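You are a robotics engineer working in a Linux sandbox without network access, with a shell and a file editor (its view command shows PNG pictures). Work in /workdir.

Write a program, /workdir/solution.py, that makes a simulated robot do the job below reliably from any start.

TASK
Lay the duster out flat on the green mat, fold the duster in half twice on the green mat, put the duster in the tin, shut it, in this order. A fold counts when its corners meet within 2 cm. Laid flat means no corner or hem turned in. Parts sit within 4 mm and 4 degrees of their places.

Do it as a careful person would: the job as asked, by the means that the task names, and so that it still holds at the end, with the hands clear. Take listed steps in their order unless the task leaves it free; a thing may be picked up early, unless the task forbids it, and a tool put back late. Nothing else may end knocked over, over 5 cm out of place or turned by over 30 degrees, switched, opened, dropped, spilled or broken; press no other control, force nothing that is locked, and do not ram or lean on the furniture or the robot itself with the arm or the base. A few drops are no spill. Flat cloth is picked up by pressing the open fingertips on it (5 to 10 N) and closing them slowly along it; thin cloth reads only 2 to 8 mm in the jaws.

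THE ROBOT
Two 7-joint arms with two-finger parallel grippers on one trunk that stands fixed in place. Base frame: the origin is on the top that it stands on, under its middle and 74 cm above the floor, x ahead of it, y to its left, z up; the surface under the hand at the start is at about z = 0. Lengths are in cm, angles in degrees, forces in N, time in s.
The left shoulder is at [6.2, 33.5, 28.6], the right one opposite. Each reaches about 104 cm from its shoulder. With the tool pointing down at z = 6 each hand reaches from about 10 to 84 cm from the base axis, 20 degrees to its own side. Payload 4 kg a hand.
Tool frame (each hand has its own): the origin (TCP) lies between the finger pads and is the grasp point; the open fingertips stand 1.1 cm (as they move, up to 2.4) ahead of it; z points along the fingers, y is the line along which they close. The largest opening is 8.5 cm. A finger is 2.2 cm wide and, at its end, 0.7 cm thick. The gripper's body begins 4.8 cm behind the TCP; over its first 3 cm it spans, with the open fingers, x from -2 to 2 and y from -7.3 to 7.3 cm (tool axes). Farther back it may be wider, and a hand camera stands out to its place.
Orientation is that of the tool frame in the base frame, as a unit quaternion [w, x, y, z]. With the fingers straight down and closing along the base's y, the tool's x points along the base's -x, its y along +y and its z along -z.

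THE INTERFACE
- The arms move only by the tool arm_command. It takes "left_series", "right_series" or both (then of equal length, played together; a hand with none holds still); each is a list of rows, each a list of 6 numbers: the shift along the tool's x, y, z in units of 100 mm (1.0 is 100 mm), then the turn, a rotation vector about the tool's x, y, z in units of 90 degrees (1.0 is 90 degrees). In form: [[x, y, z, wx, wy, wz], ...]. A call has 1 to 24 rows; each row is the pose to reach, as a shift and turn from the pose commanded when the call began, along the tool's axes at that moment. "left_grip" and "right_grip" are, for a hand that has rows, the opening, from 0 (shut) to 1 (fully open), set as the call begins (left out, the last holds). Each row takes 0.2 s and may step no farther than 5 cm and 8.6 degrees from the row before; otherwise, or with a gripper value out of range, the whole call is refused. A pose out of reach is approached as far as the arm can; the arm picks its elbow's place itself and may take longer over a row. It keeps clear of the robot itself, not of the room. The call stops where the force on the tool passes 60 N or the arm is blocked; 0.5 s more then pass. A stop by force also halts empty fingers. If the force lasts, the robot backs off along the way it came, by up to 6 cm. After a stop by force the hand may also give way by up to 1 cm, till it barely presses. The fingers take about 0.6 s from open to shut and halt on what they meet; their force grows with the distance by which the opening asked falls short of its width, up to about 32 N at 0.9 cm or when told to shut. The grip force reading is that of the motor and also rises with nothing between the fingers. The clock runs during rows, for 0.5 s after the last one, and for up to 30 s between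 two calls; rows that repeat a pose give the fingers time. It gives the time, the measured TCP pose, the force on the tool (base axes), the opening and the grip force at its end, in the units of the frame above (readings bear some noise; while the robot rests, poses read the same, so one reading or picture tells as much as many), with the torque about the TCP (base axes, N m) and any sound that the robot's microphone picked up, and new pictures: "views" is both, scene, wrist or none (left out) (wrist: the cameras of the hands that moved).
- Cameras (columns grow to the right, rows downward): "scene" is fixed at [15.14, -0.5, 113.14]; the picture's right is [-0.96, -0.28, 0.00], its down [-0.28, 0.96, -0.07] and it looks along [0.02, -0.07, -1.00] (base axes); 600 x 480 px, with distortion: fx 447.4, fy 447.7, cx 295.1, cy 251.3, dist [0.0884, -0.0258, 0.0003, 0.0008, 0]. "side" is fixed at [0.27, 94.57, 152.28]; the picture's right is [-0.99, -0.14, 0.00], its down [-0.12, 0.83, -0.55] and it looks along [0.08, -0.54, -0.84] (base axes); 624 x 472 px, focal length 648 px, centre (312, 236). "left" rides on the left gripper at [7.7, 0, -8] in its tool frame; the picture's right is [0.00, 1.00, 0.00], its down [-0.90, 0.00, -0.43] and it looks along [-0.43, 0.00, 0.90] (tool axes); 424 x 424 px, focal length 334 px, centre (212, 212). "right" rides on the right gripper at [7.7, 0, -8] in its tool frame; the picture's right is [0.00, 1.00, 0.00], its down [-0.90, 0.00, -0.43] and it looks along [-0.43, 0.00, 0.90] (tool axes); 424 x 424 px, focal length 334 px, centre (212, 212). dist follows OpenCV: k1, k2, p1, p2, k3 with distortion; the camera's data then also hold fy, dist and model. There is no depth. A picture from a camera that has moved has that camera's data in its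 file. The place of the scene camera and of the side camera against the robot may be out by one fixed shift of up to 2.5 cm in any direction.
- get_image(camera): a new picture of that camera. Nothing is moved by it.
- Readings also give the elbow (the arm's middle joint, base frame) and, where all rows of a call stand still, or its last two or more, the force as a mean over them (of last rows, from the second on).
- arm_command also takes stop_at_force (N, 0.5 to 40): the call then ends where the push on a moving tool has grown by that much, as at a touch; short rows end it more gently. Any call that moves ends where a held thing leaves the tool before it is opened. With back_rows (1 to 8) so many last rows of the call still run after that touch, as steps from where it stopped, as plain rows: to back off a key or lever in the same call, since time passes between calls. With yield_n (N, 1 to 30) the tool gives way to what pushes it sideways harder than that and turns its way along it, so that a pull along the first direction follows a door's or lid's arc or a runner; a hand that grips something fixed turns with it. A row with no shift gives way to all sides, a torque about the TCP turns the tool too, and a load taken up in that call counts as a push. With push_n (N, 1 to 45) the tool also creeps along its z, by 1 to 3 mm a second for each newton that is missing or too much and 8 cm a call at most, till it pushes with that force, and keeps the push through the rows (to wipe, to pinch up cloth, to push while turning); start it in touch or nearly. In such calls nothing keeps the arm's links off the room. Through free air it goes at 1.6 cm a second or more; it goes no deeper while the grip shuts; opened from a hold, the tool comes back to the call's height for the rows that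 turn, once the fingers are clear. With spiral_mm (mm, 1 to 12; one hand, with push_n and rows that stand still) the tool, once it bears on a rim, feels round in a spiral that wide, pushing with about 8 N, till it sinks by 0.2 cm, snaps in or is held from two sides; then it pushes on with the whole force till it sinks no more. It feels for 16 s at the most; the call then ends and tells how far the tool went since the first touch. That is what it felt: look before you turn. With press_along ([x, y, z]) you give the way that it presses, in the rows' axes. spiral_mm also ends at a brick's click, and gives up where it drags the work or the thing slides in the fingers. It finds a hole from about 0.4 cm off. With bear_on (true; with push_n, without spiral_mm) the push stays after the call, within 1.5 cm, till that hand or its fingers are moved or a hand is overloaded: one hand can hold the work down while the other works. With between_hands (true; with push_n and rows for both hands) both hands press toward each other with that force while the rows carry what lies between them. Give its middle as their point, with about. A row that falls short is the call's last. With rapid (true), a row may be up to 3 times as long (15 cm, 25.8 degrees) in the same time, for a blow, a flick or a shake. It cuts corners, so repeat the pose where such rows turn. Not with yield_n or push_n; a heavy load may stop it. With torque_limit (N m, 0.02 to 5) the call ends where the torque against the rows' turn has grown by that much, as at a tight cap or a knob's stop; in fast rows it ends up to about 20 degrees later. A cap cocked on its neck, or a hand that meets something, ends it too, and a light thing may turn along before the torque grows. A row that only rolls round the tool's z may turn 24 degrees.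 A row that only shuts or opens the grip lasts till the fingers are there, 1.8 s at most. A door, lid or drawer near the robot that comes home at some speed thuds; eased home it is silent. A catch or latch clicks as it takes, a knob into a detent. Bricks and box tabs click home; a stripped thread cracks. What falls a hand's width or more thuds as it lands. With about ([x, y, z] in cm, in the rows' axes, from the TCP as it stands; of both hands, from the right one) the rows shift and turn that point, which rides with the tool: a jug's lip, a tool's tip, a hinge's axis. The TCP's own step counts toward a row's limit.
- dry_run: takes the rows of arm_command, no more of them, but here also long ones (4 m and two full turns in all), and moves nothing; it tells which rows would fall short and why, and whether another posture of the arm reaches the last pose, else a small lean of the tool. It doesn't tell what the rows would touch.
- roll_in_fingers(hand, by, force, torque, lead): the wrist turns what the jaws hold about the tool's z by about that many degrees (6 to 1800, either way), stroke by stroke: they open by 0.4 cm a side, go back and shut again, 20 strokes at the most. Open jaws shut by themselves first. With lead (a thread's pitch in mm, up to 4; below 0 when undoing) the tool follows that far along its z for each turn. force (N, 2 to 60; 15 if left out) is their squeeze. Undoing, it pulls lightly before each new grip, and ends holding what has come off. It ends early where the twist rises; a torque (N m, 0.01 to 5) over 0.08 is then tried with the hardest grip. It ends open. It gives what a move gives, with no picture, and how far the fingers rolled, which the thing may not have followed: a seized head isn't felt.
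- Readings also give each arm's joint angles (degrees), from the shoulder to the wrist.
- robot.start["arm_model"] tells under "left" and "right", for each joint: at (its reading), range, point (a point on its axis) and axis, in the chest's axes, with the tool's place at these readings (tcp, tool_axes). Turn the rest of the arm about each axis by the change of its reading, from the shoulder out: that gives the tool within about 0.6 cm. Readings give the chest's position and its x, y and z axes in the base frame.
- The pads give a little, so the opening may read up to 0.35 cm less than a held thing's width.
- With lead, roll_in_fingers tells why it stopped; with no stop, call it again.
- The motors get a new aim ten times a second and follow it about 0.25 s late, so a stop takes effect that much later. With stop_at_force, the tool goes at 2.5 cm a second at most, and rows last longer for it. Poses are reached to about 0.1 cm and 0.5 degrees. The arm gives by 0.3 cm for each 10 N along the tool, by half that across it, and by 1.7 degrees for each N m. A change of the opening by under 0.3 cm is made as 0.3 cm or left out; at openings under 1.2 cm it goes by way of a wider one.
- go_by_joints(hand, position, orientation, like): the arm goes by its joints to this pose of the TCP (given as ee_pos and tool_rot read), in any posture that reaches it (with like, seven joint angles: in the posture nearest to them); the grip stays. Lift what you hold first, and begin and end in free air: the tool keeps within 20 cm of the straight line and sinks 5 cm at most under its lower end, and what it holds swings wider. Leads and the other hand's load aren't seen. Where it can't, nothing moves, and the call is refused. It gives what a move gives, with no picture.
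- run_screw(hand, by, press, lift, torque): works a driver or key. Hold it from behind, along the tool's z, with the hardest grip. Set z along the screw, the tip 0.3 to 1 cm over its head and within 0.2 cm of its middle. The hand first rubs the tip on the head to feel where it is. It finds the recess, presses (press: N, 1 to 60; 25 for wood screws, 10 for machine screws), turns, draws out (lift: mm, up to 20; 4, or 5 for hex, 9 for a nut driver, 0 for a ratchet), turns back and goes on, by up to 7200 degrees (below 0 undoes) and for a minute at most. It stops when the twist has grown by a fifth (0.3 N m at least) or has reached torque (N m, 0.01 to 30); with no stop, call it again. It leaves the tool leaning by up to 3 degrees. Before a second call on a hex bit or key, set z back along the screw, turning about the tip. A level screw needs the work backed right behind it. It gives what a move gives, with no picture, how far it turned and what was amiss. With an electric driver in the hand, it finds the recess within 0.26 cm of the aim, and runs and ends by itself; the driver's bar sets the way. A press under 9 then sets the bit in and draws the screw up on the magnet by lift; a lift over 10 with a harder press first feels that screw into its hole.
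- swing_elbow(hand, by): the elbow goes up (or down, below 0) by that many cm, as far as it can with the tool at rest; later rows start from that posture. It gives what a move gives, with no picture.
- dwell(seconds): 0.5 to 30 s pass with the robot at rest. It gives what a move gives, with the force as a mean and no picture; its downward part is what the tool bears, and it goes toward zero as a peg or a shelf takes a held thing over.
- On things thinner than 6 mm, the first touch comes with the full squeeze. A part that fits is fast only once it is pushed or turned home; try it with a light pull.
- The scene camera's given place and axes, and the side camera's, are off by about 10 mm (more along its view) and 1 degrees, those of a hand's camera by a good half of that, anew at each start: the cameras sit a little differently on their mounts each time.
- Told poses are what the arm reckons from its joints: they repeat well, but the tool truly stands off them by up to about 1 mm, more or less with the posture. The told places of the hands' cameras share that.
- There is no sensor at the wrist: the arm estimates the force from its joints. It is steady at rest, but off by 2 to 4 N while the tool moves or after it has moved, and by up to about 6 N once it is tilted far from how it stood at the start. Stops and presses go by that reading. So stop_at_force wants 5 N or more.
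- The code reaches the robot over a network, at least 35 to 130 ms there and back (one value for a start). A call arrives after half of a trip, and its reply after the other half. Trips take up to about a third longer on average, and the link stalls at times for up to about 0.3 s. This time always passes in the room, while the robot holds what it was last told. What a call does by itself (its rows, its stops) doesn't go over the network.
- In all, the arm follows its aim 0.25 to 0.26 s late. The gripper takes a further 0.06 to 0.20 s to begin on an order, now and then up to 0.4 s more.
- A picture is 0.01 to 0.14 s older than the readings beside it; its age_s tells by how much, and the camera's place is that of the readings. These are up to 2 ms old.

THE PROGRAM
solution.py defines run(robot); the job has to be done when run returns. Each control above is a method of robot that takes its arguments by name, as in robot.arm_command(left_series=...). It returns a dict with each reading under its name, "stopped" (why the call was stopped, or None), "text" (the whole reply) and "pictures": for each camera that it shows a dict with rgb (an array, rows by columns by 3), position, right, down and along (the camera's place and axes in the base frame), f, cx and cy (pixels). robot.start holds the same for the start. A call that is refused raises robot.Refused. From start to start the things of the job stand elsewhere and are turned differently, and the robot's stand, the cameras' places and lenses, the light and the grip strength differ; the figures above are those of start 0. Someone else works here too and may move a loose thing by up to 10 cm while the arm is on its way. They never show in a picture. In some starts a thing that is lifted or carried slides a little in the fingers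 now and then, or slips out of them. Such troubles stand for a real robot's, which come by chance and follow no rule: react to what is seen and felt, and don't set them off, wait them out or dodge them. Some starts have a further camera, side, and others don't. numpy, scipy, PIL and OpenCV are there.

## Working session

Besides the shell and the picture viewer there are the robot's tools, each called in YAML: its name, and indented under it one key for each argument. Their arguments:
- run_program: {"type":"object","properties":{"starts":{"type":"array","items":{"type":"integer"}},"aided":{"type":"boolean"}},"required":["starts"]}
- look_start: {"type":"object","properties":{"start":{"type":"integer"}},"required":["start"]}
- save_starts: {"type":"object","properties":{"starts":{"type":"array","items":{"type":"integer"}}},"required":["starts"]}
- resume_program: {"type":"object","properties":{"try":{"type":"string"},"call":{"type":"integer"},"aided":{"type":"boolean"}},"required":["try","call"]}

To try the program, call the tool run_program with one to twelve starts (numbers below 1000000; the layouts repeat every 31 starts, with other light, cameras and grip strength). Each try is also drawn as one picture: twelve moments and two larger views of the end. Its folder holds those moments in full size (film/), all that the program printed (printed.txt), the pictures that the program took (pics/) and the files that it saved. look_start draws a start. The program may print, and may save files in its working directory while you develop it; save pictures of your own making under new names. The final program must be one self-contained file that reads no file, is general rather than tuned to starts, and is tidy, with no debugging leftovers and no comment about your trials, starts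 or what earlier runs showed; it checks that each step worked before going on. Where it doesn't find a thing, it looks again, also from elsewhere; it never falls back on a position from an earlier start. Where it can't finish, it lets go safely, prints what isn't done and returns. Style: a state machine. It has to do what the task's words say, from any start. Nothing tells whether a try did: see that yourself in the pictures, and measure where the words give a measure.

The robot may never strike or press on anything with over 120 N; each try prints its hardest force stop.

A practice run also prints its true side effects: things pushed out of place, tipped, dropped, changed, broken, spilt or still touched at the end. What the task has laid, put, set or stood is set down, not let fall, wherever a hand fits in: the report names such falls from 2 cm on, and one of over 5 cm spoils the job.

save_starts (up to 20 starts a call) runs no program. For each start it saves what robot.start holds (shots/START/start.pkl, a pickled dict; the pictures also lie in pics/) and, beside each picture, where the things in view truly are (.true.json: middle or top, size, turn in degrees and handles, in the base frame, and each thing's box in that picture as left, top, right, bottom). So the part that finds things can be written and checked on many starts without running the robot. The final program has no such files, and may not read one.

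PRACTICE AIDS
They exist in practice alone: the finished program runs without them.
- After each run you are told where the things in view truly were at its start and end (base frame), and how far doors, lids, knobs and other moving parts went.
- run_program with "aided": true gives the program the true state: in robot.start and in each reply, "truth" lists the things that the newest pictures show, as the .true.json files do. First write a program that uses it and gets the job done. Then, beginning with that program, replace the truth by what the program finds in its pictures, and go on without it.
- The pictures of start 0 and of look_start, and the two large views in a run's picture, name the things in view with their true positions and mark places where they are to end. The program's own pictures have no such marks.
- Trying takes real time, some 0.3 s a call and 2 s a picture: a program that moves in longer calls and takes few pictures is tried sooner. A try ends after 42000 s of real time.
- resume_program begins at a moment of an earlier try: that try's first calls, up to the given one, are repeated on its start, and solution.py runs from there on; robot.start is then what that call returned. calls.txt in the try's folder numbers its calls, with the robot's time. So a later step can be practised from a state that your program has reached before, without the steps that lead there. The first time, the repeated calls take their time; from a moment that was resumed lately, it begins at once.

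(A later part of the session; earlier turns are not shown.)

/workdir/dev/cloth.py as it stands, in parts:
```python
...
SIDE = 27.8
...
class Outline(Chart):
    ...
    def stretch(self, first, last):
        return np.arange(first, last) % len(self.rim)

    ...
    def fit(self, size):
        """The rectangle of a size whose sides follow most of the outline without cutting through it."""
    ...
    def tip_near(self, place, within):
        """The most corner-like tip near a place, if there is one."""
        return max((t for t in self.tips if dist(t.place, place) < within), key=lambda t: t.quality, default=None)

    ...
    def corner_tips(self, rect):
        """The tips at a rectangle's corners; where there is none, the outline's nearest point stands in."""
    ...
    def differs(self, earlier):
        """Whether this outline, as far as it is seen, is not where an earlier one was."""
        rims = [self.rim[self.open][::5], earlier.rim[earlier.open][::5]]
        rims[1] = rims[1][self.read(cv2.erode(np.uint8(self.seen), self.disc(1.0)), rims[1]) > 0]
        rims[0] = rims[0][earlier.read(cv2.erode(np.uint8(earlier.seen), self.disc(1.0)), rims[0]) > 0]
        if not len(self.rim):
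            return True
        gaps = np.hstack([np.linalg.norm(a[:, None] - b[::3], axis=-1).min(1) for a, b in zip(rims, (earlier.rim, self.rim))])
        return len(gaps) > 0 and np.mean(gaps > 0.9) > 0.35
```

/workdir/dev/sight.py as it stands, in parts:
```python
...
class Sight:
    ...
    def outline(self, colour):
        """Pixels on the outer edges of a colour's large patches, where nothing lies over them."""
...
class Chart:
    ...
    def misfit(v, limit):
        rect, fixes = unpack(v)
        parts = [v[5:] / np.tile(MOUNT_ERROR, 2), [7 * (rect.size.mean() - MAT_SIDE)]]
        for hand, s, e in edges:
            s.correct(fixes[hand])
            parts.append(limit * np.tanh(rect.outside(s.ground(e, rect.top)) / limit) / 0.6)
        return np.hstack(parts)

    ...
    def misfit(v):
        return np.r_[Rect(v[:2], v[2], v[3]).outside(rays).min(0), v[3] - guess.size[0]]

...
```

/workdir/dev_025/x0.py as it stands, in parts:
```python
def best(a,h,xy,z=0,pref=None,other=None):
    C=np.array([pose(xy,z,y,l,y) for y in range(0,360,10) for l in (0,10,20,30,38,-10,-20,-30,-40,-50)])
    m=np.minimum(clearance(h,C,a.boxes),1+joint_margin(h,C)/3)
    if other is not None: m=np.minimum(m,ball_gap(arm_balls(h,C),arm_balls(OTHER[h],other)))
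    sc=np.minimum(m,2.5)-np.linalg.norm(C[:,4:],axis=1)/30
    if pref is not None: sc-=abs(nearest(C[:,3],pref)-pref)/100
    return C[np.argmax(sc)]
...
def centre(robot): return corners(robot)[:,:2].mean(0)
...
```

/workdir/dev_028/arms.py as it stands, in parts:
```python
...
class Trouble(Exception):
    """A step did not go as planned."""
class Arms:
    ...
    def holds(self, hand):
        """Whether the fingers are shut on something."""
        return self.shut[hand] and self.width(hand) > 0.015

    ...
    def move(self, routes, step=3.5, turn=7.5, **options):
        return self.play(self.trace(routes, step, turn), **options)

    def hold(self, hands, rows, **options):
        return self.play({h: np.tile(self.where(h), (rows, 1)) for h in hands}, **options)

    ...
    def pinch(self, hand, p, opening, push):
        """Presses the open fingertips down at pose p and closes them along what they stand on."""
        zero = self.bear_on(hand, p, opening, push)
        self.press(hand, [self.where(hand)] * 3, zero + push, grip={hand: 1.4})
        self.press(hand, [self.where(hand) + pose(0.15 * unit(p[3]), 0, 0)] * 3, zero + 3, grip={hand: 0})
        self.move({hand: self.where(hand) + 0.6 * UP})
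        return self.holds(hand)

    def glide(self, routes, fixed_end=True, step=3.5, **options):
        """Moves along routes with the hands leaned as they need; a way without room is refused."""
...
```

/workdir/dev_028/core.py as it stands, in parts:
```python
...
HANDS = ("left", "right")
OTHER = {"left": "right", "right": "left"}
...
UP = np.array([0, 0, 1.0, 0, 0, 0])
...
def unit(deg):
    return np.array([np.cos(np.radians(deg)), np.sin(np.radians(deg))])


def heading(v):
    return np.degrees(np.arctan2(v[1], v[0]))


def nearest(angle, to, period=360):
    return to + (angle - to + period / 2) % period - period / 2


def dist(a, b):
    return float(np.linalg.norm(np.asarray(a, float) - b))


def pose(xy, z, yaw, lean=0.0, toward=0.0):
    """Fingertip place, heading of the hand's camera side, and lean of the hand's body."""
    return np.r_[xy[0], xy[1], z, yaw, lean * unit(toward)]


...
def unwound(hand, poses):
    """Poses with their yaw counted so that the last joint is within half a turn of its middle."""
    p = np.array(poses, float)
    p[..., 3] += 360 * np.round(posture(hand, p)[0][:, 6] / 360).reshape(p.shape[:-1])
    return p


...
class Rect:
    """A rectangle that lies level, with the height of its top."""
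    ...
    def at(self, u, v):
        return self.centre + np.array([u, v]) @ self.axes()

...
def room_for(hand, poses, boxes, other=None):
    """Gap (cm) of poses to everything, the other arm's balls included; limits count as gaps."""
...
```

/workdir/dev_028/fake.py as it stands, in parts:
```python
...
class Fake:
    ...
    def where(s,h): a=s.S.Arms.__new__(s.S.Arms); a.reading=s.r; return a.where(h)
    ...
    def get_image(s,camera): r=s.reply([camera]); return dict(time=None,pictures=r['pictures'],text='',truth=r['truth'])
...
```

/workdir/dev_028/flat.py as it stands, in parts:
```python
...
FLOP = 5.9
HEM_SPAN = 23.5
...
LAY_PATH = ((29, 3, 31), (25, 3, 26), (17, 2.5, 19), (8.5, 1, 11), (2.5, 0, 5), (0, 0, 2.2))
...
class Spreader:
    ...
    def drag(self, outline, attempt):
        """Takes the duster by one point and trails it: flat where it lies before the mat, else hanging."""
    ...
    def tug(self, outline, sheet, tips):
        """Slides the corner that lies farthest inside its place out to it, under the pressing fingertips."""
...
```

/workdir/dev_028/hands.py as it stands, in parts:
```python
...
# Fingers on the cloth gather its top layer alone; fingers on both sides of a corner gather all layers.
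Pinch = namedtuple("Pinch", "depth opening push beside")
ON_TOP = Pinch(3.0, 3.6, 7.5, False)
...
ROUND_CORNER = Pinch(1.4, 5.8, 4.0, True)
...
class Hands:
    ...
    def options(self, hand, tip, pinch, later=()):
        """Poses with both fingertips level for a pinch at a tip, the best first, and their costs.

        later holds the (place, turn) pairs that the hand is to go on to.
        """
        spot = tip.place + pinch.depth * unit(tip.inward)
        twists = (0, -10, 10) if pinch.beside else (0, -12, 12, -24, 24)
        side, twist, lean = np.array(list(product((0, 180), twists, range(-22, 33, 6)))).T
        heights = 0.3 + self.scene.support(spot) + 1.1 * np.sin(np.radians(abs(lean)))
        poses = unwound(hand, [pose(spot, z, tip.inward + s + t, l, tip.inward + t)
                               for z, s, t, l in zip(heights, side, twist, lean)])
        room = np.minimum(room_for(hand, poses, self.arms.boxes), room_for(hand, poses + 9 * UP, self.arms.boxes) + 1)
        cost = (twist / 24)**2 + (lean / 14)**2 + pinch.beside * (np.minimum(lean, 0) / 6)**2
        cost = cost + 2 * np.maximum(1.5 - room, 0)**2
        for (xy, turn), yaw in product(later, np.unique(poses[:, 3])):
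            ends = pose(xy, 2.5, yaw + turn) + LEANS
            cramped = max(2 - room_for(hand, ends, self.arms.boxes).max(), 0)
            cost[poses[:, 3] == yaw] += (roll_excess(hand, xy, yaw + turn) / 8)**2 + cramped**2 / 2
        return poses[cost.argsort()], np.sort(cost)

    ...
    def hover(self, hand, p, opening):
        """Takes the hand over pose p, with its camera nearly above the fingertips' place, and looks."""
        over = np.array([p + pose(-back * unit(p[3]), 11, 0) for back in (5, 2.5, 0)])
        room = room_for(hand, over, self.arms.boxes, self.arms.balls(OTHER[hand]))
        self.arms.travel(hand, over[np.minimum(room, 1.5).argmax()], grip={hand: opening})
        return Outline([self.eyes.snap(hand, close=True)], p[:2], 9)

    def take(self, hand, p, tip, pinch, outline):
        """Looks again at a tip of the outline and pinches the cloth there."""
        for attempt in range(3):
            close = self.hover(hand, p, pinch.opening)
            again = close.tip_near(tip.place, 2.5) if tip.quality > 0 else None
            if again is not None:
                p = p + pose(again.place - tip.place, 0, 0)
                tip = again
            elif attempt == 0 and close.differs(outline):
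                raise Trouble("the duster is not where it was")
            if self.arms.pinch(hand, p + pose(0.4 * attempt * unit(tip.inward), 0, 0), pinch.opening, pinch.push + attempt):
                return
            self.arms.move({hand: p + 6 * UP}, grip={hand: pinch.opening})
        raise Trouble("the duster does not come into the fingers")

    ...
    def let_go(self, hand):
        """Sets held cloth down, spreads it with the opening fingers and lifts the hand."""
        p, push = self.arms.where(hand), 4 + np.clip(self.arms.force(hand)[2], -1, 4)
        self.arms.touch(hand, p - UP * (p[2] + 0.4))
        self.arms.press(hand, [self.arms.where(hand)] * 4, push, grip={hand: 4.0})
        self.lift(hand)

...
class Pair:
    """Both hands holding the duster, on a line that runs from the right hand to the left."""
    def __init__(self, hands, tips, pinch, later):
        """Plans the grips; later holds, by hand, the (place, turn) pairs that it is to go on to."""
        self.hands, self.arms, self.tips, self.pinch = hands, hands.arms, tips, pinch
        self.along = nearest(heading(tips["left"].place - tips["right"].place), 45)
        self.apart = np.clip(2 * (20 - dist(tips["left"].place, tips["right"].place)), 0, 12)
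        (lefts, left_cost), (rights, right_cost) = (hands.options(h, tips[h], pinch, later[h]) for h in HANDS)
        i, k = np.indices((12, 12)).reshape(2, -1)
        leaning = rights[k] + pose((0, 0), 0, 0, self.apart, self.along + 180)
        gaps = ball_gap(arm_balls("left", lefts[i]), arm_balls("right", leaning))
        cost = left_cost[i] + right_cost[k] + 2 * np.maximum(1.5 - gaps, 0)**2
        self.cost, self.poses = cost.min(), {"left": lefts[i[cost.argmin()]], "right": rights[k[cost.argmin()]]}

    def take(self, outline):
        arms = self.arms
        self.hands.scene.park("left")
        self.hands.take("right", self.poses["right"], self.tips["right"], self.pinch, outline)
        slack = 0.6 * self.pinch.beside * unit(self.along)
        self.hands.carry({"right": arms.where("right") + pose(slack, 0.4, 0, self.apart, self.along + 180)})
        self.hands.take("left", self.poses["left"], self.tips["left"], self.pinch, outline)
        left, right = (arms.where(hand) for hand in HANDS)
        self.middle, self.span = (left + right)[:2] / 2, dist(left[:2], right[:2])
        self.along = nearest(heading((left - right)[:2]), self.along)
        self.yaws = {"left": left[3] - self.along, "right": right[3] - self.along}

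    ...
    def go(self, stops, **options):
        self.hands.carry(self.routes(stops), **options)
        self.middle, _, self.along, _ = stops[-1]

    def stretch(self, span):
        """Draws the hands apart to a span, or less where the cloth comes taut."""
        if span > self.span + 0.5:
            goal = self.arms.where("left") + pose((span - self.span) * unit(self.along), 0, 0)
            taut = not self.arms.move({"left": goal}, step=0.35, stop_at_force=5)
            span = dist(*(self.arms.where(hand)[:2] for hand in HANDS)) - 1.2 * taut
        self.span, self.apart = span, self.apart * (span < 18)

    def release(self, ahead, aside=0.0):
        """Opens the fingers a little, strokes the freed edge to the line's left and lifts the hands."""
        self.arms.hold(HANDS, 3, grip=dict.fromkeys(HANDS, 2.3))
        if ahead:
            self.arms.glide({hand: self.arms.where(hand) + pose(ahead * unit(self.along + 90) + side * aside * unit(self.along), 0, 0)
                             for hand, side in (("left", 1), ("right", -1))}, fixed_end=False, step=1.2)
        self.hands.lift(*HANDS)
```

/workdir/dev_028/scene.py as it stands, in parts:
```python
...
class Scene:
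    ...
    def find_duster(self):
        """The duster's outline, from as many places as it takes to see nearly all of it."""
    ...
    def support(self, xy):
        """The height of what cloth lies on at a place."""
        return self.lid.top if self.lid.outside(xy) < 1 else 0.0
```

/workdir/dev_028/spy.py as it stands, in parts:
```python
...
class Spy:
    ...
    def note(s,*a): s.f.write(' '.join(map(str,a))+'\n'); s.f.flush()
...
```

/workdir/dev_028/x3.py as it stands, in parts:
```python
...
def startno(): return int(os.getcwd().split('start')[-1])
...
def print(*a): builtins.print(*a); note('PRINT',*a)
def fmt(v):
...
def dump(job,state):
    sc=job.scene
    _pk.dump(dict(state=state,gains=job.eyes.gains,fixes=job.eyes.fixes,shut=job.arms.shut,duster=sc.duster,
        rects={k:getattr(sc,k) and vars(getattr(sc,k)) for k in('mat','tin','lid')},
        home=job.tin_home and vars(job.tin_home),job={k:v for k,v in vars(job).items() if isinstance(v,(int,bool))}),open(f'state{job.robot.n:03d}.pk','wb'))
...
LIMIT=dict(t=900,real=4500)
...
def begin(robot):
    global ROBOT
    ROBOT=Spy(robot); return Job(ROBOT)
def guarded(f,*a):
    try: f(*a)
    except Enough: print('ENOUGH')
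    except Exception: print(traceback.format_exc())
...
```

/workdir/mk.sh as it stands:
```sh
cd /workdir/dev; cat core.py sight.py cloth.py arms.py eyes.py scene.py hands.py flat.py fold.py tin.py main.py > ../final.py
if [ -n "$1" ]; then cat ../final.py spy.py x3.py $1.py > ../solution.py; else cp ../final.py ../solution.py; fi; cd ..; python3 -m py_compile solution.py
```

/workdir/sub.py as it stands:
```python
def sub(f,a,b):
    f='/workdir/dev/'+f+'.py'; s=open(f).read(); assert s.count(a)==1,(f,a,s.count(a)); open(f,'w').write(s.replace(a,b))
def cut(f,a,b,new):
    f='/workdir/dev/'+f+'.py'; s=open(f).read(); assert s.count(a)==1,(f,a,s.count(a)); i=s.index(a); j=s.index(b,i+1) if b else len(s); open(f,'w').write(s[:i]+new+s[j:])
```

```bash
cd /workdir; python3 - <<'E'
from sub import *
sub('arms','''        self.move({hand: self.where(hand) + 0.6 * UP})
        return self.holds(hand)''','''        self.move({hand: self.where(hand) + 0.6 * UP})
        if self.holds(hand) and self.reading[hand + "_finger_force"] < 15:
            self.hold([hand], 2, grip={hand: 0})
        return self.holds(hand)''')
sub('hands','"depth opening push beside")','"depth opening push beside askew", defaults=[0])')
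cut('hands','        spot = tip.place + pinch.depth','        room = np.minimum(room_for(hand, poses, self.arms.boxes), room','''        spot, axis = tip.place + pinch.depth * unit(tip.inward), tip.inward + pinch.askew
        twists = (0, -10, 10) if pinch.beside else (0, -12, 12, -24, 24)
        side, twist, lean = np.array(list(product((0, 180), twists, range(-22, 33, 6)))).T
        heights = 0.3 + self.scene.support(spot) + 1.1 * np.sin(np.radians(abs(lean)))
        poses = unwound(hand, [pose(spot, z, axis + s + t, l, axis + t) for z, s, t, l in zip(heights, side, twist, lean)])
''')
cut('hands','    def take(self, hand, p, tip, pinch, outline):','            if self.arms.pinch(','''    def take(self, hand, p, tip, pinch, outline):
        """Looks again at a tip of the outline and pinches the cloth there."""
        for attempt in range(3):
            close = self.hover(hand, p, pinch.opening)
            again = close.tip_near(tip.place, 2.5) if tip.quality > 0 else None
            if again is not None:
                p = p + pose(again.place - tip.place, 0, 0)
                tip = again
            elif attempt == 0 and not self.arms.holds(OTHER[hand]) and close.differs(outline):
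                raise Trouble("the duster is not where it was")
''')
sub('cloth','np.mean(gaps > 0.9) > 0.35','np.mean(gaps > 1.5) > 0.35')
sub('hands','''        self.hands, self.arms, self.tips, self.pinch = hands, hands.arms, tips, pinch
''','''        self.hands, self.arms, self.tips = hands, hands.arms, tips
        self.pinches = {"left": pinch, "right": pinch._replace(askew=-pinch.askew)}
''')
sub('hands','hands.options(h, tips[h], pinch, later[h])','hands.options(h, tips[h], self.pinches[h], later[h])')
sub('hands','self.tips["right"], self.pinch, outline)','self.tips["right"], self.pinches["right"], outline)')
sub('hands','self.tips["left"], self.pinch, outline)','self.tips["left"], self.pinches["left"], outline)')
sub('hands','0.6 * self.pinch.beside','0.6 * self.pinches["right"].beside')
cut('hands','    def stretch(self, span):','    def release','''    def stretch(self, most):
        """Draws the hands apart till the cloth between them is taut."""
        goal = self.arms.where("left") + pose((most - self.span) * unit(self.along), 0, 0)
        self.arms.move({"left": goal}, step=0.35, stop_at_force=5)
        self.span = dist(*(self.arms.where(hand)[:2] for hand in HANDS))
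        self.apart *= self.span < 18

''')
sub('hands','def release(self, ahead, aside=0.0):','def release(self, ahead, aside=0.0, down=0.0):')
sub('hands','side * aside * unit(self.along), 0, 0)','side * aside * unit(self.along), -down, 0)')
E
cat > dev/lay1.py <<'E'

AT_EDGE=Pinch(1.7,4.0,7.0,True,45)
VAR=dict(A=(45,False,ROUND_CORNER),B=(0,False,ROUND_CORNER),C=(-45,False,ROUND_CORNER),D=(-45,True,ROUND_CORNER),
         E=(0,False,AT_EDGE),F=(0,True,AT_EDGE._replace(askew=-45)))
def side_pic(job):
    if VIEWS: job.robot.get_image(camera='side')
def plan_lay(self,outline,least,v):
    a,up,pinch=VAR[v]; mat,best=self.scene.mat,None
    for right,left in product(outline.tips,repeat=2):
        line=left.place-right.place; along=nearest(heading(line),45)
        if not(12<np.linalg.norm(line)<SIDE+2 and -45<along<125): continue
        askew=nearest(right.inward-along-45,0),nearest(left.inward-along-135,0)
        merit=(right.quality+.1)*(left.quality+.1)*np.exp(-np.sum(np.square(askew))/60**2)
        if merit<least: continue
        sheet=Rect(mat.at(2.8,-1.6),mat.yaw+10,SIDE)
        tips={'left':left,'right':right}
        if up:
            tips={'left':right,'right':left}; along+=180
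        sq={'right':a,'left':180-a}
        extra={h:nearest(sq[h]+along-tips[h].inward-pinch.askew*(1 if h=='left' else -1),0) for h in HANDS}
        later={h:[(sheet.at(side*HEM_SPAN/2,SIDE/2-FLOP+2),sheet.yaw-along+extra[h])] for h,side in(('right',-1),('left',1))}
        pair=Pair(self.hands,tips,pinch,later); pair.along=along; pair.extra=extra
        note('   cand',v,fmt(pair),fmt(extra))
        merit*=np.exp(-pair.cost/8)
        if pair.cost<20 and (best is None or merit>best[0]): best=merit,pair,sheet
    return best and best[1:]
def lay(self,outline,pair,sheet,job):
    note('>> lay',fmt(pair))
    a0=pair.along; pair.take(outline)
    pair.span=min(pair.span,22.5)
    pair.go([(pair.middle,5,pair.along,0)])
    for h in HANDS: pair.yaws[h]+=pair.extra[h]+pair.along-a0
    stops=[(sheet.at(aside,SIDE/2-FLOP-before),z,sheet.yaw,0) for before,aside,z in LAY_PATH]
    n=int(abs(pair.along-sheet.yaw)//25)+1; m0,a0=pair.middle,pair.along
    pair.go([(m0,20,a0,0)]+[(m0+(stops[0][0]-m0)*(k/n)**2,35,a0+(sheet.yaw-a0)*k/n,0) for k in range(n==1,n+1)])
    pair.stretch(26.5); note('   span',fmt(pair.span))
    pair.go(stops[:1]); side_pic(job)
    pair.go(stops[1:]); side_pic(job)
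    pair.release(3.5,1.5,1.0)
    self.scene.duster=sheet.centre
STARTS=[7,9,10,11,12,13,16,17,18,20,21,22]
LIMIT['real']=3000
def exp(job):
    state='find_things'; idx=STARTS.index(startno()); sp=job.spreader; k=0; tugs=3; drags=0
    while state!='spread': state=getattr(job,state)()
    while k<4:
        if _tm.time()-job.robot.t0>LIMIT['real']: raise Enough
        note('STATE spread after call',job.robot.n); dump(job,'spread')
        try:
            o=job.scene.find_duster(); sheet=o.fit((SIDE,SIDE)); share=o.area/SIDE**2; short,over=o.misfit(sheet)
            if k and tugs<2 and 0.78<share<0.975:
                tugs+=1; sp.tug(o,sheet,o.corner_tips(sheet)); continue
            v='ABCDEF'[(idx+k*(3 if idx<6 else 2)+(k>1)*(idx<6))%6]
            plan=o.centre[1]>-5 and plan_lay(sp,o,0.02,v)
            if plan:
                note('>> '+v); k+=1; tugs=0; lay(sp,o,*plan,job)
            else: drags+=1; sp.drag(o,drags-1)
        except (Trouble,job.robot.Refused) as e:
            print('trouble',e); job.let_go(); drags+=.0
            drags=int(drags)
    job.scene.find_duster()
def run(robot): guarded(exp,begin(robot))
E
sh mk.sh lay1; for s in 7 10 11 13; do V=1 timeout 250 python3 dev/fake.py $s 2>&1 | tail -22 | cut -c1-200; grep -h "cand\|^>> [A-F]$\|PRINT" runs/fake_start$s/log.txt | cut -c1-250; done
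```

```text
26 2 0.1 [('r', [40, -5, 5, 113, 0, 0], 0.1, 29)]
26 3 -0.7 [('r', [40, -5, 4, 113, 0, 0], -0.7, 28)]
26 4 -1.3 [('r', [40, -5, 3, 113, 0, 0], -1.3, 27)]
26 5 -1.3 [('r', [40, -5, 2, 113, 0, 0], -1.3, 26)]
27 0 -1.3 [('r', [40, -5, 2, 113, 0, 0], -1.3, 26)]
27 1 -1.3 [('r', [40, -5, 2, 113, 0, 0], -1.3, 26)]
28 0 -1.2 [('r', [40, -5, 3, 113, 0, 0], -1.2, 27)]
28 1 -1.2 [('r', [41, -5, 3, 108, 0, 0], -1.2, 29)]
28 2 -1.2 [('r', [42, -4, 3, 104, 0, 0], -1.2, 30)]
28 3 -1.2 [('r', [43, -3, 3, 99, 0, 0], -1.2, 32)]
28 4 -1.2 [('r', [44, -2, 3, 95, 0, 0], -1.2, 33)]
28 5 -1.2 [('r', [45, -2, 3, 90, 0, 0], -1.2, 35)]
29 0 -1.3 [('r', [45, -2, 3, 90, 0, 0], -1.3, 34)]
29 1 -1.3 [('r', [45, -2, 3, 90, 0, 0], -1.3, 34)]
29 2 -1.3 [('r', [45, -2, 2, 90, 0, 0], -1.3, 33)]
29 3 -1.3 [('r', [45, -2, 2, 90, 0, 0], -1.3, 33)]
30 0 -1.3 [('r', [45, -2, 2, 90, 0, 0], -1.3, 33)]
30 1 -1.3 [('r', [45, -2, 2, 90, 0, 0], -1.3, 33)]
STATE make_room 31 44.2
168 4 0.3 [('l', [29, 31, -1, 46, 3, 3], 3.0, -1)]
168 5 0.0 [('l', [29, 31, -1, 46, 3, 3], 2.6, -2)]
sim 373 cpu 26
   cand A Pair(c0.5 along110 {left:Tip([32.0, 31.9] -105 q0.10) right:Tip([41.2, 6.2] 164 q1.00)} {left:[31.6, 30.6, 0.5, 74.9, -2.1, -7.7] right:[39.8, 6.6, 0.3, 164.1, -1.9, 0.5]}) {left:-10.26 right:-9.51}
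   cand A Pair(c0.1 along-12 {left:Tip([41.2, 6.2] 164 q1.00) right:Tip([16.6, 11.4] -10 q0.09)} {left:[39.8, 6.6, 0.3, -15.9, -1.9, 0.5] right:[17.9, 11.2, 0.3, -10.1, 2.0, -0.4]}) {left:-41.11 right:43.12}
   cand A Pair(c0.1 along28 {left:Tip([41.2, 6.2] 164 q1.00) right:Tip([21.2, -4.6] 68 q0.90)} {left:[39.8, 6.6, 0.3, -15.9, -1.9, 0.5] right:[21.7, -3.3, 0.3, 68.3, 0.7, 1.9]}) {left:-0.68 right:5.19}
>> A
   cand D Pair(c254.4 along279 {left:Tip([33.4, 2.6] 144 q0.99) right:Tip([29.2, 30.3] -126 q1.00)} {left:[32.3, 3.5, 0.4, -26.5, 3.6, -1.8] right:[28.4, 29.2, 0.6, 223.8, -10.1, -9.7]}) {left:0.03 right:-0.26}
   cand D Pair(c0.0 along204 {left:Tip([18.5, -3.6] 63 q0.90) right:Tip([39.3, 5.4] 158 q1.00)} {left:[19.1, -2.4, 0.3, 63.2, 0.9, 1.8] right:[38.0, 6.0, 0.3, 158.1, -1.9, 0.7]}) {left:5.34 right:0.51}
   cand D Pair(c253.5 along285 {left:Tip([39.3, 5.4] 158 q1.00) right:Tip([32.3, 32.0] -112 q0.04)} {left:[38.0, 6.0, 0.4, -11.9, 3.9, -0.8] right:[31.8, 30.7, 0.5, 238.4, -4.2, -6.8]}) {left:-8.37 right:-8.70}
   cand D Pair(c0.7 along164 {left:Tip([15.0, 12.6] -13 q0.11) right:Tip([39.3, 5.4] 158 q1.00)} {left:[16.4, 12.3, 0.5, -22.6, 7.4, -3.1] right:[38.0, 6.0, 0.3, 148.1, -1.7, 1.1]}) {left:41.17 right:-39.54}
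>> D
   cand B Pair(c3.3 along100 {left:Tip([29.5, 31.9] -124 q0.98) right:Tip([34.5, 4.3] 146 q0.99)} {left:[28.7, 30.7, 0.4, 45.7, 2.8, 2.9] right:[33.4, 5.1, 0.3, 146.1, -1.7, 1.1]}) {left:44.65 right:-45.77}
>> B
   cand E Pair(c1.8 along96 {left:Tip([30.3, 31.3] -131 q1.00) right:Tip([33.1, 3.5] 140 q0.99)} {left:[29.1, 30.0, 0.5, -75.9, 1.9, -7.8] right:[31.8, 4.6, 0.3, 95.3, -0.2, 2.0]}) {left:1.71 right:0.48}
>> E
30 1 -1.3 [('r', [41, -21, 2, 110, 0, 0], -1.3, 18)]
STATE make_room 31 44.4
101 5 -0.1 [('l', [27, 29, -1, -137, 7, 7], 2.6, -3)]
132 5 0.5 [('l', [20, -2, 1, 18, -4, -1], 4.6, 17)]
133 0 0.4 [('l', [20, -2, 1, 18, -4, -1], 4.5, 17)]
133 1 0.4 [('l', [20, -2, 1, 18, -4, -1], 4.3, 16)]
133 2 0.4 [('l', [20, -2, 0, 18, -4, -1], 3.9, 15)]
133 3 0.5 [('l', [20, -2, 0, 18, -4, -1], 3.4, 14)]
134 0 0.4 [('l', [20, -2, 0, 18, -4, -1], 4.1, 16)]
134 1 0.4 [('l', [20, -2, 0, 18, -4, -1], 4.1, 16)]
135 0 0.4 [('l', [20, -2, 0, 18, -4, -1], 4.1, 16)]
135 1 0.4 [('l', [20, -2, 0, 18, -4, -1], 4.1, 16)]
135 2 0.4 [('l', [20, -2, 0, 18, -4, -1], 4.1, 16)]
136 0 0.3 [('l', [20, -2, 0, 18, -4, -1], 4.1, 16)]
136 1 0.3 [('l', [20, -2, 0, 18, -4, -1], 4.1, 16)]
136 2 0.3 [('l', [20, -2, 0, 18, -4, -1], 4.1, 16)]
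137 0 0.3 [('l', [20, -2, 1, 18, -4, -1], 4.7, 17)]
138 0 0.3 [('l', [20, -2, 1, 18, -4, -1], 4.7, 17)]
138 1 0.3 [('l', [20, -2, 1, 18, -4, -1], 4.7, 17)]
233 4 0.5 [('l', [29, 28, -1, 44, 3, 3], 3.0, -1)]
233 5 0.1 [('l', [29, 28, -1, 44, 3, 3], 2.6, -2)]
sim 438 cpu 31
   cand C Pair(c0.0 along23 {left:Tip([39.1, 5.5] 158 q1.00) right:Tip([18.2, -3.5] 62 q0.93)} {left:[37.8, 6.0, 0.3, -201.6, -1.9, 0.7] right:[18.9, -2.3, 0.3, 62.3, 0.9, 1.8]}) {left:89.86 right:-84.11}
   cand C Pair(c0.5 along104 {left:Tip([32.3, 32.1] -111 q0.03) right:Tip([39.1, 5.5] 158 q1.00)} {left:[31.8, 30.8, 0.5, -100.8, -1.5, -7.9] right:[37.8, 6.0, 0.3, 158.4, -1.9, 0.7]}) {left:80.10 right:-99.06}
   cand C Pair(c0.0 along-17 {left:Tip([39.1, 5.5] 158 q1.00) right:Tip([15.0, 12.8] -15 q0.05)} {left:[37.8, 6.0, 0.3, -21.6, -1.9, 0.7] right:[16.4, 12.4, 0.3, -15.2, 1.9, -0.5]}) {left:49.70 right:-46.73}
>> C
   cand F Pair(c189.5 along279 {left:Tip([33.1, 4.0] 144 q0.99) right:Tip([28.6, 31.7] -125 q1.00)} {left:[31.7, 5.0, 0.3, 99.4, -0.3, 2.0] right:[27.6, 30.3, 0.5, 109.5, -3.3, 9.4]}) {left:-0.13 right:-0.25}
   cand F Pair(c186.7 along286 {left:Tip([39.6, 5.6] 159 q1.00) right:Tip([32.2, 32.0] -110 q0.05)} {left:[38.0, 6.2, 0.3, 114.0, -0.8, 1.8] right:[31.6, 30.4, 0.4, 125.3, -2.3, 3.3]}) {left:-8.46 right:-9.71}
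   cand F Pair(c1.5 along164 {left:Tip([15.4, 12.4] -14 q0.08) right:Tip([39.6, 5.6] 159 q1.00)} {left:[17.1, 12.0, 0.5, -59.1, 4.1, -6.9] right:[38.0, 6.2, 0.3, 204.0, -1.8, -0.8]}) {left:43.30 right:-39.89}
   cand F Pair(c1.9 along205 {left:Tip([19.0, -3.8] 63 q0.86) right:Tip([39.6, 5.6] 159 q1.00)} {left:[19.7, -2.3, 0.4, 18.2, -3.8, -1.3] right:[38.0, 6.2, 0.3, 194.0, -1.9, -0.5]}) {left:6.31 right:0.48}
>> F
   cand D Pair(c254.5 along279 {left:Tip([33.0, 2.9] 145 q0.94) right:Tip([28.7, 30.4] -127 q1.00)} {left:[31.8, 3.7, 0.4, -24.7, 3.6, -1.7] right:[27.9, 29.3, 0.6, 233.5, -8.3, -11.3]}) {left:-1.53 right:0.29}
   cand D Pair(c0.0 along201 {left:Tip([16.9, -3.1] 58 q0.76) right:Tip([38.2, 5.2] 156 q1.00)} {left:[17.6, -1.9, 0.3, 58.5, 1.0, 1.7] right:[36.9, 5.7, 0.3, 156.3, -1.8, 0.8]}) {left:7.70 right:-0.11}
   cand D Pair(c253.5 along282 {left:Tip([38.2, 5.2] 156 q1.00) right:Tip([32.3, 31.9] -113 q0.05)} {left:[36.9, 5.7, 0.4, -13.7, 3.9, -0.9] right:[31.8, 30.6, 0.5, 237.5, -4.3, -6.7]}) {left:-8.90 right:-10.05}
   cand D Pair(c0.7 along161 {left:Tip([14.4, 13.5] -20 q0.07) right:Tip([38.2, 5.2] 156 q1.00)} {left:[15.8, 13.1, 0.5, -29.5, 7.0, -3.9] right:[36.9, 5.7, 0.3, 146.3, -1.7, 1.1]}) {left:45.13 right:-40.70}
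>> D
   cand A Pair(c1.7 along99 {left:Tip([29.6, 29.5] -126 q0.99) right:Tip([34.2, 1.9] 145 q0.99)} {left:[28.8, 28.4, 0.4, 44.2, 2.9, 2.8] right:[33.1, 2.7, 0.3, 144.9, -1.6, 1.1]}) {left:0.25 right:-0.48}
>> A
28 4 -1.2 [('r', [40, -6, 3, 35, 0, 0], -1.2, 27)]
28 5 -1.2 [('r', [41, -7, 3, 35, 0, 0], -1.2, 27)]
28 6 -1.2 [('r', [42, -8, 3, 35, 0, 0], -1.2, 27)]
28 7 -1.2 [('r', [42, -9, 3, 35, 0, 0], -1.2, 27)]
28 8 -1.2 [('r', [43, -11, 3, 35, 0, 0], -1.2, 27)]
28 9 -1.2 [('r', [44, -12, 3, 35, 0, 0], -1.2, 27)]
29 0 -1.3 [('r', [44, -12, 3, 35, 0, 0], -1.3, 27)]
29 1 -1.3 [('r', [44, -12, 3, 35, 0, 0], -1.3, 26)]
29 2 -1.3 [('r', [44, -12, 2, 35, 0, 0], -1.3, 26)]
29 3 -1.3 [('r', [44, -12, 2, 35, 0, 0], -1.3, 25)]
30 0 -1.3 [('r', [44, -12, 2, 35, 0, 0], -1.3, 26)]
30 1 -1.3 [('r', [44, -12, 2, 35, 0, 0], -1.3, 26)]
STATE make_room 31 44.6
68 0 -1.6 [('l', [23, -9, 14, 72, -3, 6], 12.0, 28)]
68 1 -2.0 [('l', [23, -9, 11, 72, 1, 2], 11.6, 32)]
69 0 -2.0 [('l', [23, -9, 11, 72, 1, 2], 11.6, 32)]
70 0 -0.9 [('l', [24, -8, 10, 72, 1, 2], 10.8, 33)]
70 1 -0.3 [('l', [24, -6, 8, 72, 1, 2], 10.2, 32)]
70 2 0.5 [('l', [25, -5, 6, 72, 1, 2], 9.9, 28)]
139 5 0.2 [('l', [28, 30, -1, 102, 3, -14], 2.6, -2)]
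173 5 0.3 [('l', [29, 31, -1, 46, 3, 3], 2.6, -2)]
sim 303 cpu 23
   cand D Pair(c853.4 along295 {left:Tip([43.4, 7.2] 169 q0.99) right:Tip([31.8, 32.0] -99 q0.08)} {left:[42.0, 7.4, 0.3, -0.8, -2.0, 0.0] right:[31.6, 30.6, 0.3, 90.8, 0.0, -2.0]}) {left:-9.21 right:-10.84}
   cand D Pair(c0.1 along173 {left:Tip([18.4, 10.2] -6 q0.08) right:Tip([43.4, 7.2] 169 q0.99)} {left:[19.8, 10.0, 0.3, -5.6, 2.0, -0.2] right:[42.0, 7.4, 0.3, 169.2, -2.0, 0.4]}) {left:43.83 right:-41.01}
   cand D Pair(c0.0 along214 {left:Tip([24.5, -5.4] 72 q0.92) right:Tip([43.4, 7.2] 169 q0.99)} {left:[24.9, -4.1, 0.3, 72.2, 0.6, 1.9] right:[42.0, 7.4, 0.3, 169.2, -2.0, 0.4]}) {left:6.51 right:-0.49}
>> D
   cand A Pair(c13.2 along9 {left:Tip([35.0, 3.1] 145 q0.98) right:Tip([7.4, -1.3] 54 q0.99)} {left:[33.9, 3.9, 0.3, -35.0, -1.6, 1.1] right:[8.2, -0.2, 0.8, 43.7, 18.8, 18.0]}) {left:-0.85 right:0.37}
   cand A Pair(c0.8 along99 {left:Tip([30.6, 30.9] -125 q1.00) right:Tip([35.0, 3.1] 145 q0.98)} {left:[29.8, 29.7, 0.4, 44.6, 2.8, 2.8] right:[33.9, 3.9, 0.3, 145.0, -1.6, 1.1]}) {left:-0.59 right:-0.93}
>> A
   cand E Pair(c2.2 along102 {left:Tip([29.1, 31.8] -123 q0.99) right:Tip([35.1, 4.5] 148 q1.00)} {left:[28.2, 30.4, 0.6, 101.6, 2.8, -13.7] right:[33.6, 5.4, 0.3, 103.0, -0.4, 1.9]}) {left:0.67 right:-0.67}
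   cand E Pair(c8.2 along13 {left:Tip([35.1, 4.5] 148 q1.00) right:Tip([7.6, -1.6] 58 q1.00)} {left:[33.6, 5.4, 0.4, 13.0, 3.9, 0.9] right:[8.5, -0.1, 0.9, 3.2, 31.9, 1.8]}) {left:-0.46 right:-0.71}
>> E
   cand B Pair(c7.8 along12 {left:Tip([36.0, 4.4] 147 q1.00) right:Tip([8.6, -1.5] 58 q0.99)} {left:[34.9, 5.1, 0.3, -33.4, -1.7, 1.1] right:[9.4, -0.3, 0.8, 48.2, 17.3, 19.4]}) {left:45.50 right:-46.06}
   cand B Pair(c2.3 along102 {left:Tip([30.1, 31.8] -124 q0.99) right:Tip([36.0, 4.4] 147 q1.00)} {left:[29.4, 30.6, 0.4, 45.8, 2.8, 2.9] right:[34.9, 5.1, 0.3, 146.6, -1.7, 1.1]}) {left:46.30 right:-44.54}
>> B
STATE make_room 22 30.6
26 2 0.1 [('r', [37, -2, 5, 78, 0, 0], 0.1, 30)]
26 3 -0.7 [('r', [37, -2, 4, 78, 0, 0], -0.7, 28)]
26 4 -1.3 [('r', [37, -2, 3, 78, 0, 0], -1.3, 27)]
26 5 -1.3 [('r', [37, -2, 2, 78, 0, 0], -1.3, 26)]
27 0 -1.3 [('r', [37, -2, 2, 78, 0, 0], -1.3, 26)]
27 1 -1.3 [('r', [37, -2, 2, 78, 0, 0], -1.3, 26)]
28 0 -1.2 [('r', [37, -2, 3, 78, 0, 0], -1.2, 28)]
28 1 -1.2 [('r', [38, -2, 3, 80, 0, 0], -1.2, 29)]
28 2 -1.2 [('r', [40, -2, 3, 82, 0, 0], -1.2, 29)]
28 3 -1.2 [('r', [41, -3, 3, 84, 0, 0], -1.2, 30)]
28 4 -1.2 [('r', [42, -3, 3, 86, 0, 0], -1.2, 31)]
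28 5 -1.2 [('r', [44, -3, 3, 88, 0, 0], -1.2, 32)]
28 6 -1.2 [('r', [45, -4, 3, 90, 0, 0], -1.2, 33)]
29 0 -1.3 [('r', [45, -4, 3, 90, 0, 0], -1.3, 33)]
29 1 -1.3 [('r', [45, -4, 3, 90, 0, 0], -1.3, 32)]
29 2 -1.3 [('r', [45, -4, 2, 90, 0, 0], -1.3, 32)]
29 3 -1.3 [('r', [45, -4, 2, 90, 0, 0], -1.3, 31)]
30 0 -1.3 [('r', [45, -4, 2, 90, 0, 0], -1.3, 32)]
30 1 -1.3 [('r', [45, -4, 2, 90, 0, 0], -1.3, 32)]
STATE make_room 31 44.0
sim 348 cpu 24
   cand F Pair(c193.5 along273 {left:Tip([33.9, 4.4] 148 q1.00) right:Tip([32.7, 31.7] -123 q0.07)} {left:[32.4, 5.3, 0.4, 113.2, 1.6, -3.7] right:[31.7, 30.3, 0.4, 111.9, -1.5, 3.7]}) {left:-10.63 right:-9.37}
   cand F Pair(c2.2 along151 {left:Tip([11.8, 16.5] -26 q0.09) right:Tip([33.9, 4.4] 148 q1.00)} {left:[13.3, 15.8, 0.6, -70.9, 4.6, -13.2] right:[32.4, 5.3, 0.3, 193.2, -1.9, -0.5]}) {left:42.10 right:-42.00}
>> F
   cand C Pair(c3.5 along104 {left:Tip([28.9, 32.3] -120 q1.00) right:Tip([35.8, 5.1] 149 q1.00)} {left:[28.2, 31.1, 0.5, -130.3, 6.5, 7.6] right:[34.6, 5.8, 0.3, 148.9, -1.7, 1.0]}) {left:89.41 right:-89.74}
   cand C Pair(c7.9 along14 {left:Tip([35.8, 5.1] 149 q1.00) right:Tip([8.5, -1.7] 59 q1.00)} {left:[34.6, 5.8, 0.3, -211.1, -1.7, 1.0] right:[9.2, -0.5, 0.8, 49.1, 17.0, 19.7]}) {left:90.07 right:-90.21}
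>> C
   cand A Pair(c0.6 along98 {left:Tip([31.4, 31.2] -127 q0.99) right:Tip([35.5, 3.5] 144 q0.99)} {left:[30.6, 30.1, 0.4, 52.9, 2.4, 3.2] right:[34.4, 4.3, 0.3, 143.9, -1.6, 1.2]}) {left:0.53 right:-0.50}
   cand A Pair(c10.2 along8 {left:Tip([35.5, 3.5] 144 q0.99) right:Tip([7.8, -0.6] 54 q0.97)} {left:[34.4, 4.3, 0.3, -36.1, -1.6, 1.2] right:[8.6, 0.5, 0.8, 44.2, 18.6, 18.1]}) {left:-0.44 right:-0.79}
>> A
   cand D Pair(c254.1 along279 {left:Tip([34.3, 3.3] 144 q0.99) right:Tip([29.8, 31.1] -125 q1.00)} {left:[33.2, 4.1, 0.4, -25.6, 3.6, -1.7] right:[29.0, 29.9, 0.6, 234.5, -8.1, -11.4]}) {left:-0.17 right:-0.33}
   cand D Pair(c254.1 along279 {left:Tip([36.6, 4.9] 152 q0.98) right:Tip([32.4, 31.7] -118 q0.10)} {left:[35.4, 5.5, 0.4, -17.5, 3.8, -1.2] right:[31.8, 30.4, 0.6, 232.5, -8.5, -11.1]}) {left:-8.51 right:-8.51}
   cand D Pair(c1.4 along158 {left:Tip([13.3, 14.3] -18 q0.13) right:Tip([36.6, 4.9] 152 q0.98)} {left:[14.6, 13.9, 0.5, -28.3, 7.0, -3.8] right:[35.4, 5.5, 0.3, 142.5, -1.6, 1.2]}) {left:41.26 right:-39.51}
   cand D Pair(c0.0 along198 {left:Tip([14.9, -2.2] 54 q0.68) right:Tip([36.6, 4.9] 152 q0.98)} {left:[15.7, -1.1, 0.3, 54.1, 1.2, 1.6] right:[35.4, 5.5, 0.3, 152.5, -1.8, 0.9]}) {left:8.97 right:0.57}
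>> D
```

```bash
cd /workdir; sed -i 's/sheet=Rect(mat.at(2.8,-1.6),mat.yaw+10,SIDE)/sheet=Rect(mat.at(9,-3),mat.yaw+10,SIDE)/' dev/lay1.py; sh mk.sh lay1; for s in 11 12; do V=1 timeout 250 python3 dev/fake.py $s 2>&1 | tail -1 | cut -c1-200; grep -h "^>> [A-F]$\|PRINT" runs/fake_start$s/log.txt | cut -c1-250; done
```

```text
sim 292 cpu 28
>> D
>> A
>> E
>> B
sim 301 cpu 31
>> E
>> B
>> F
>> C
```

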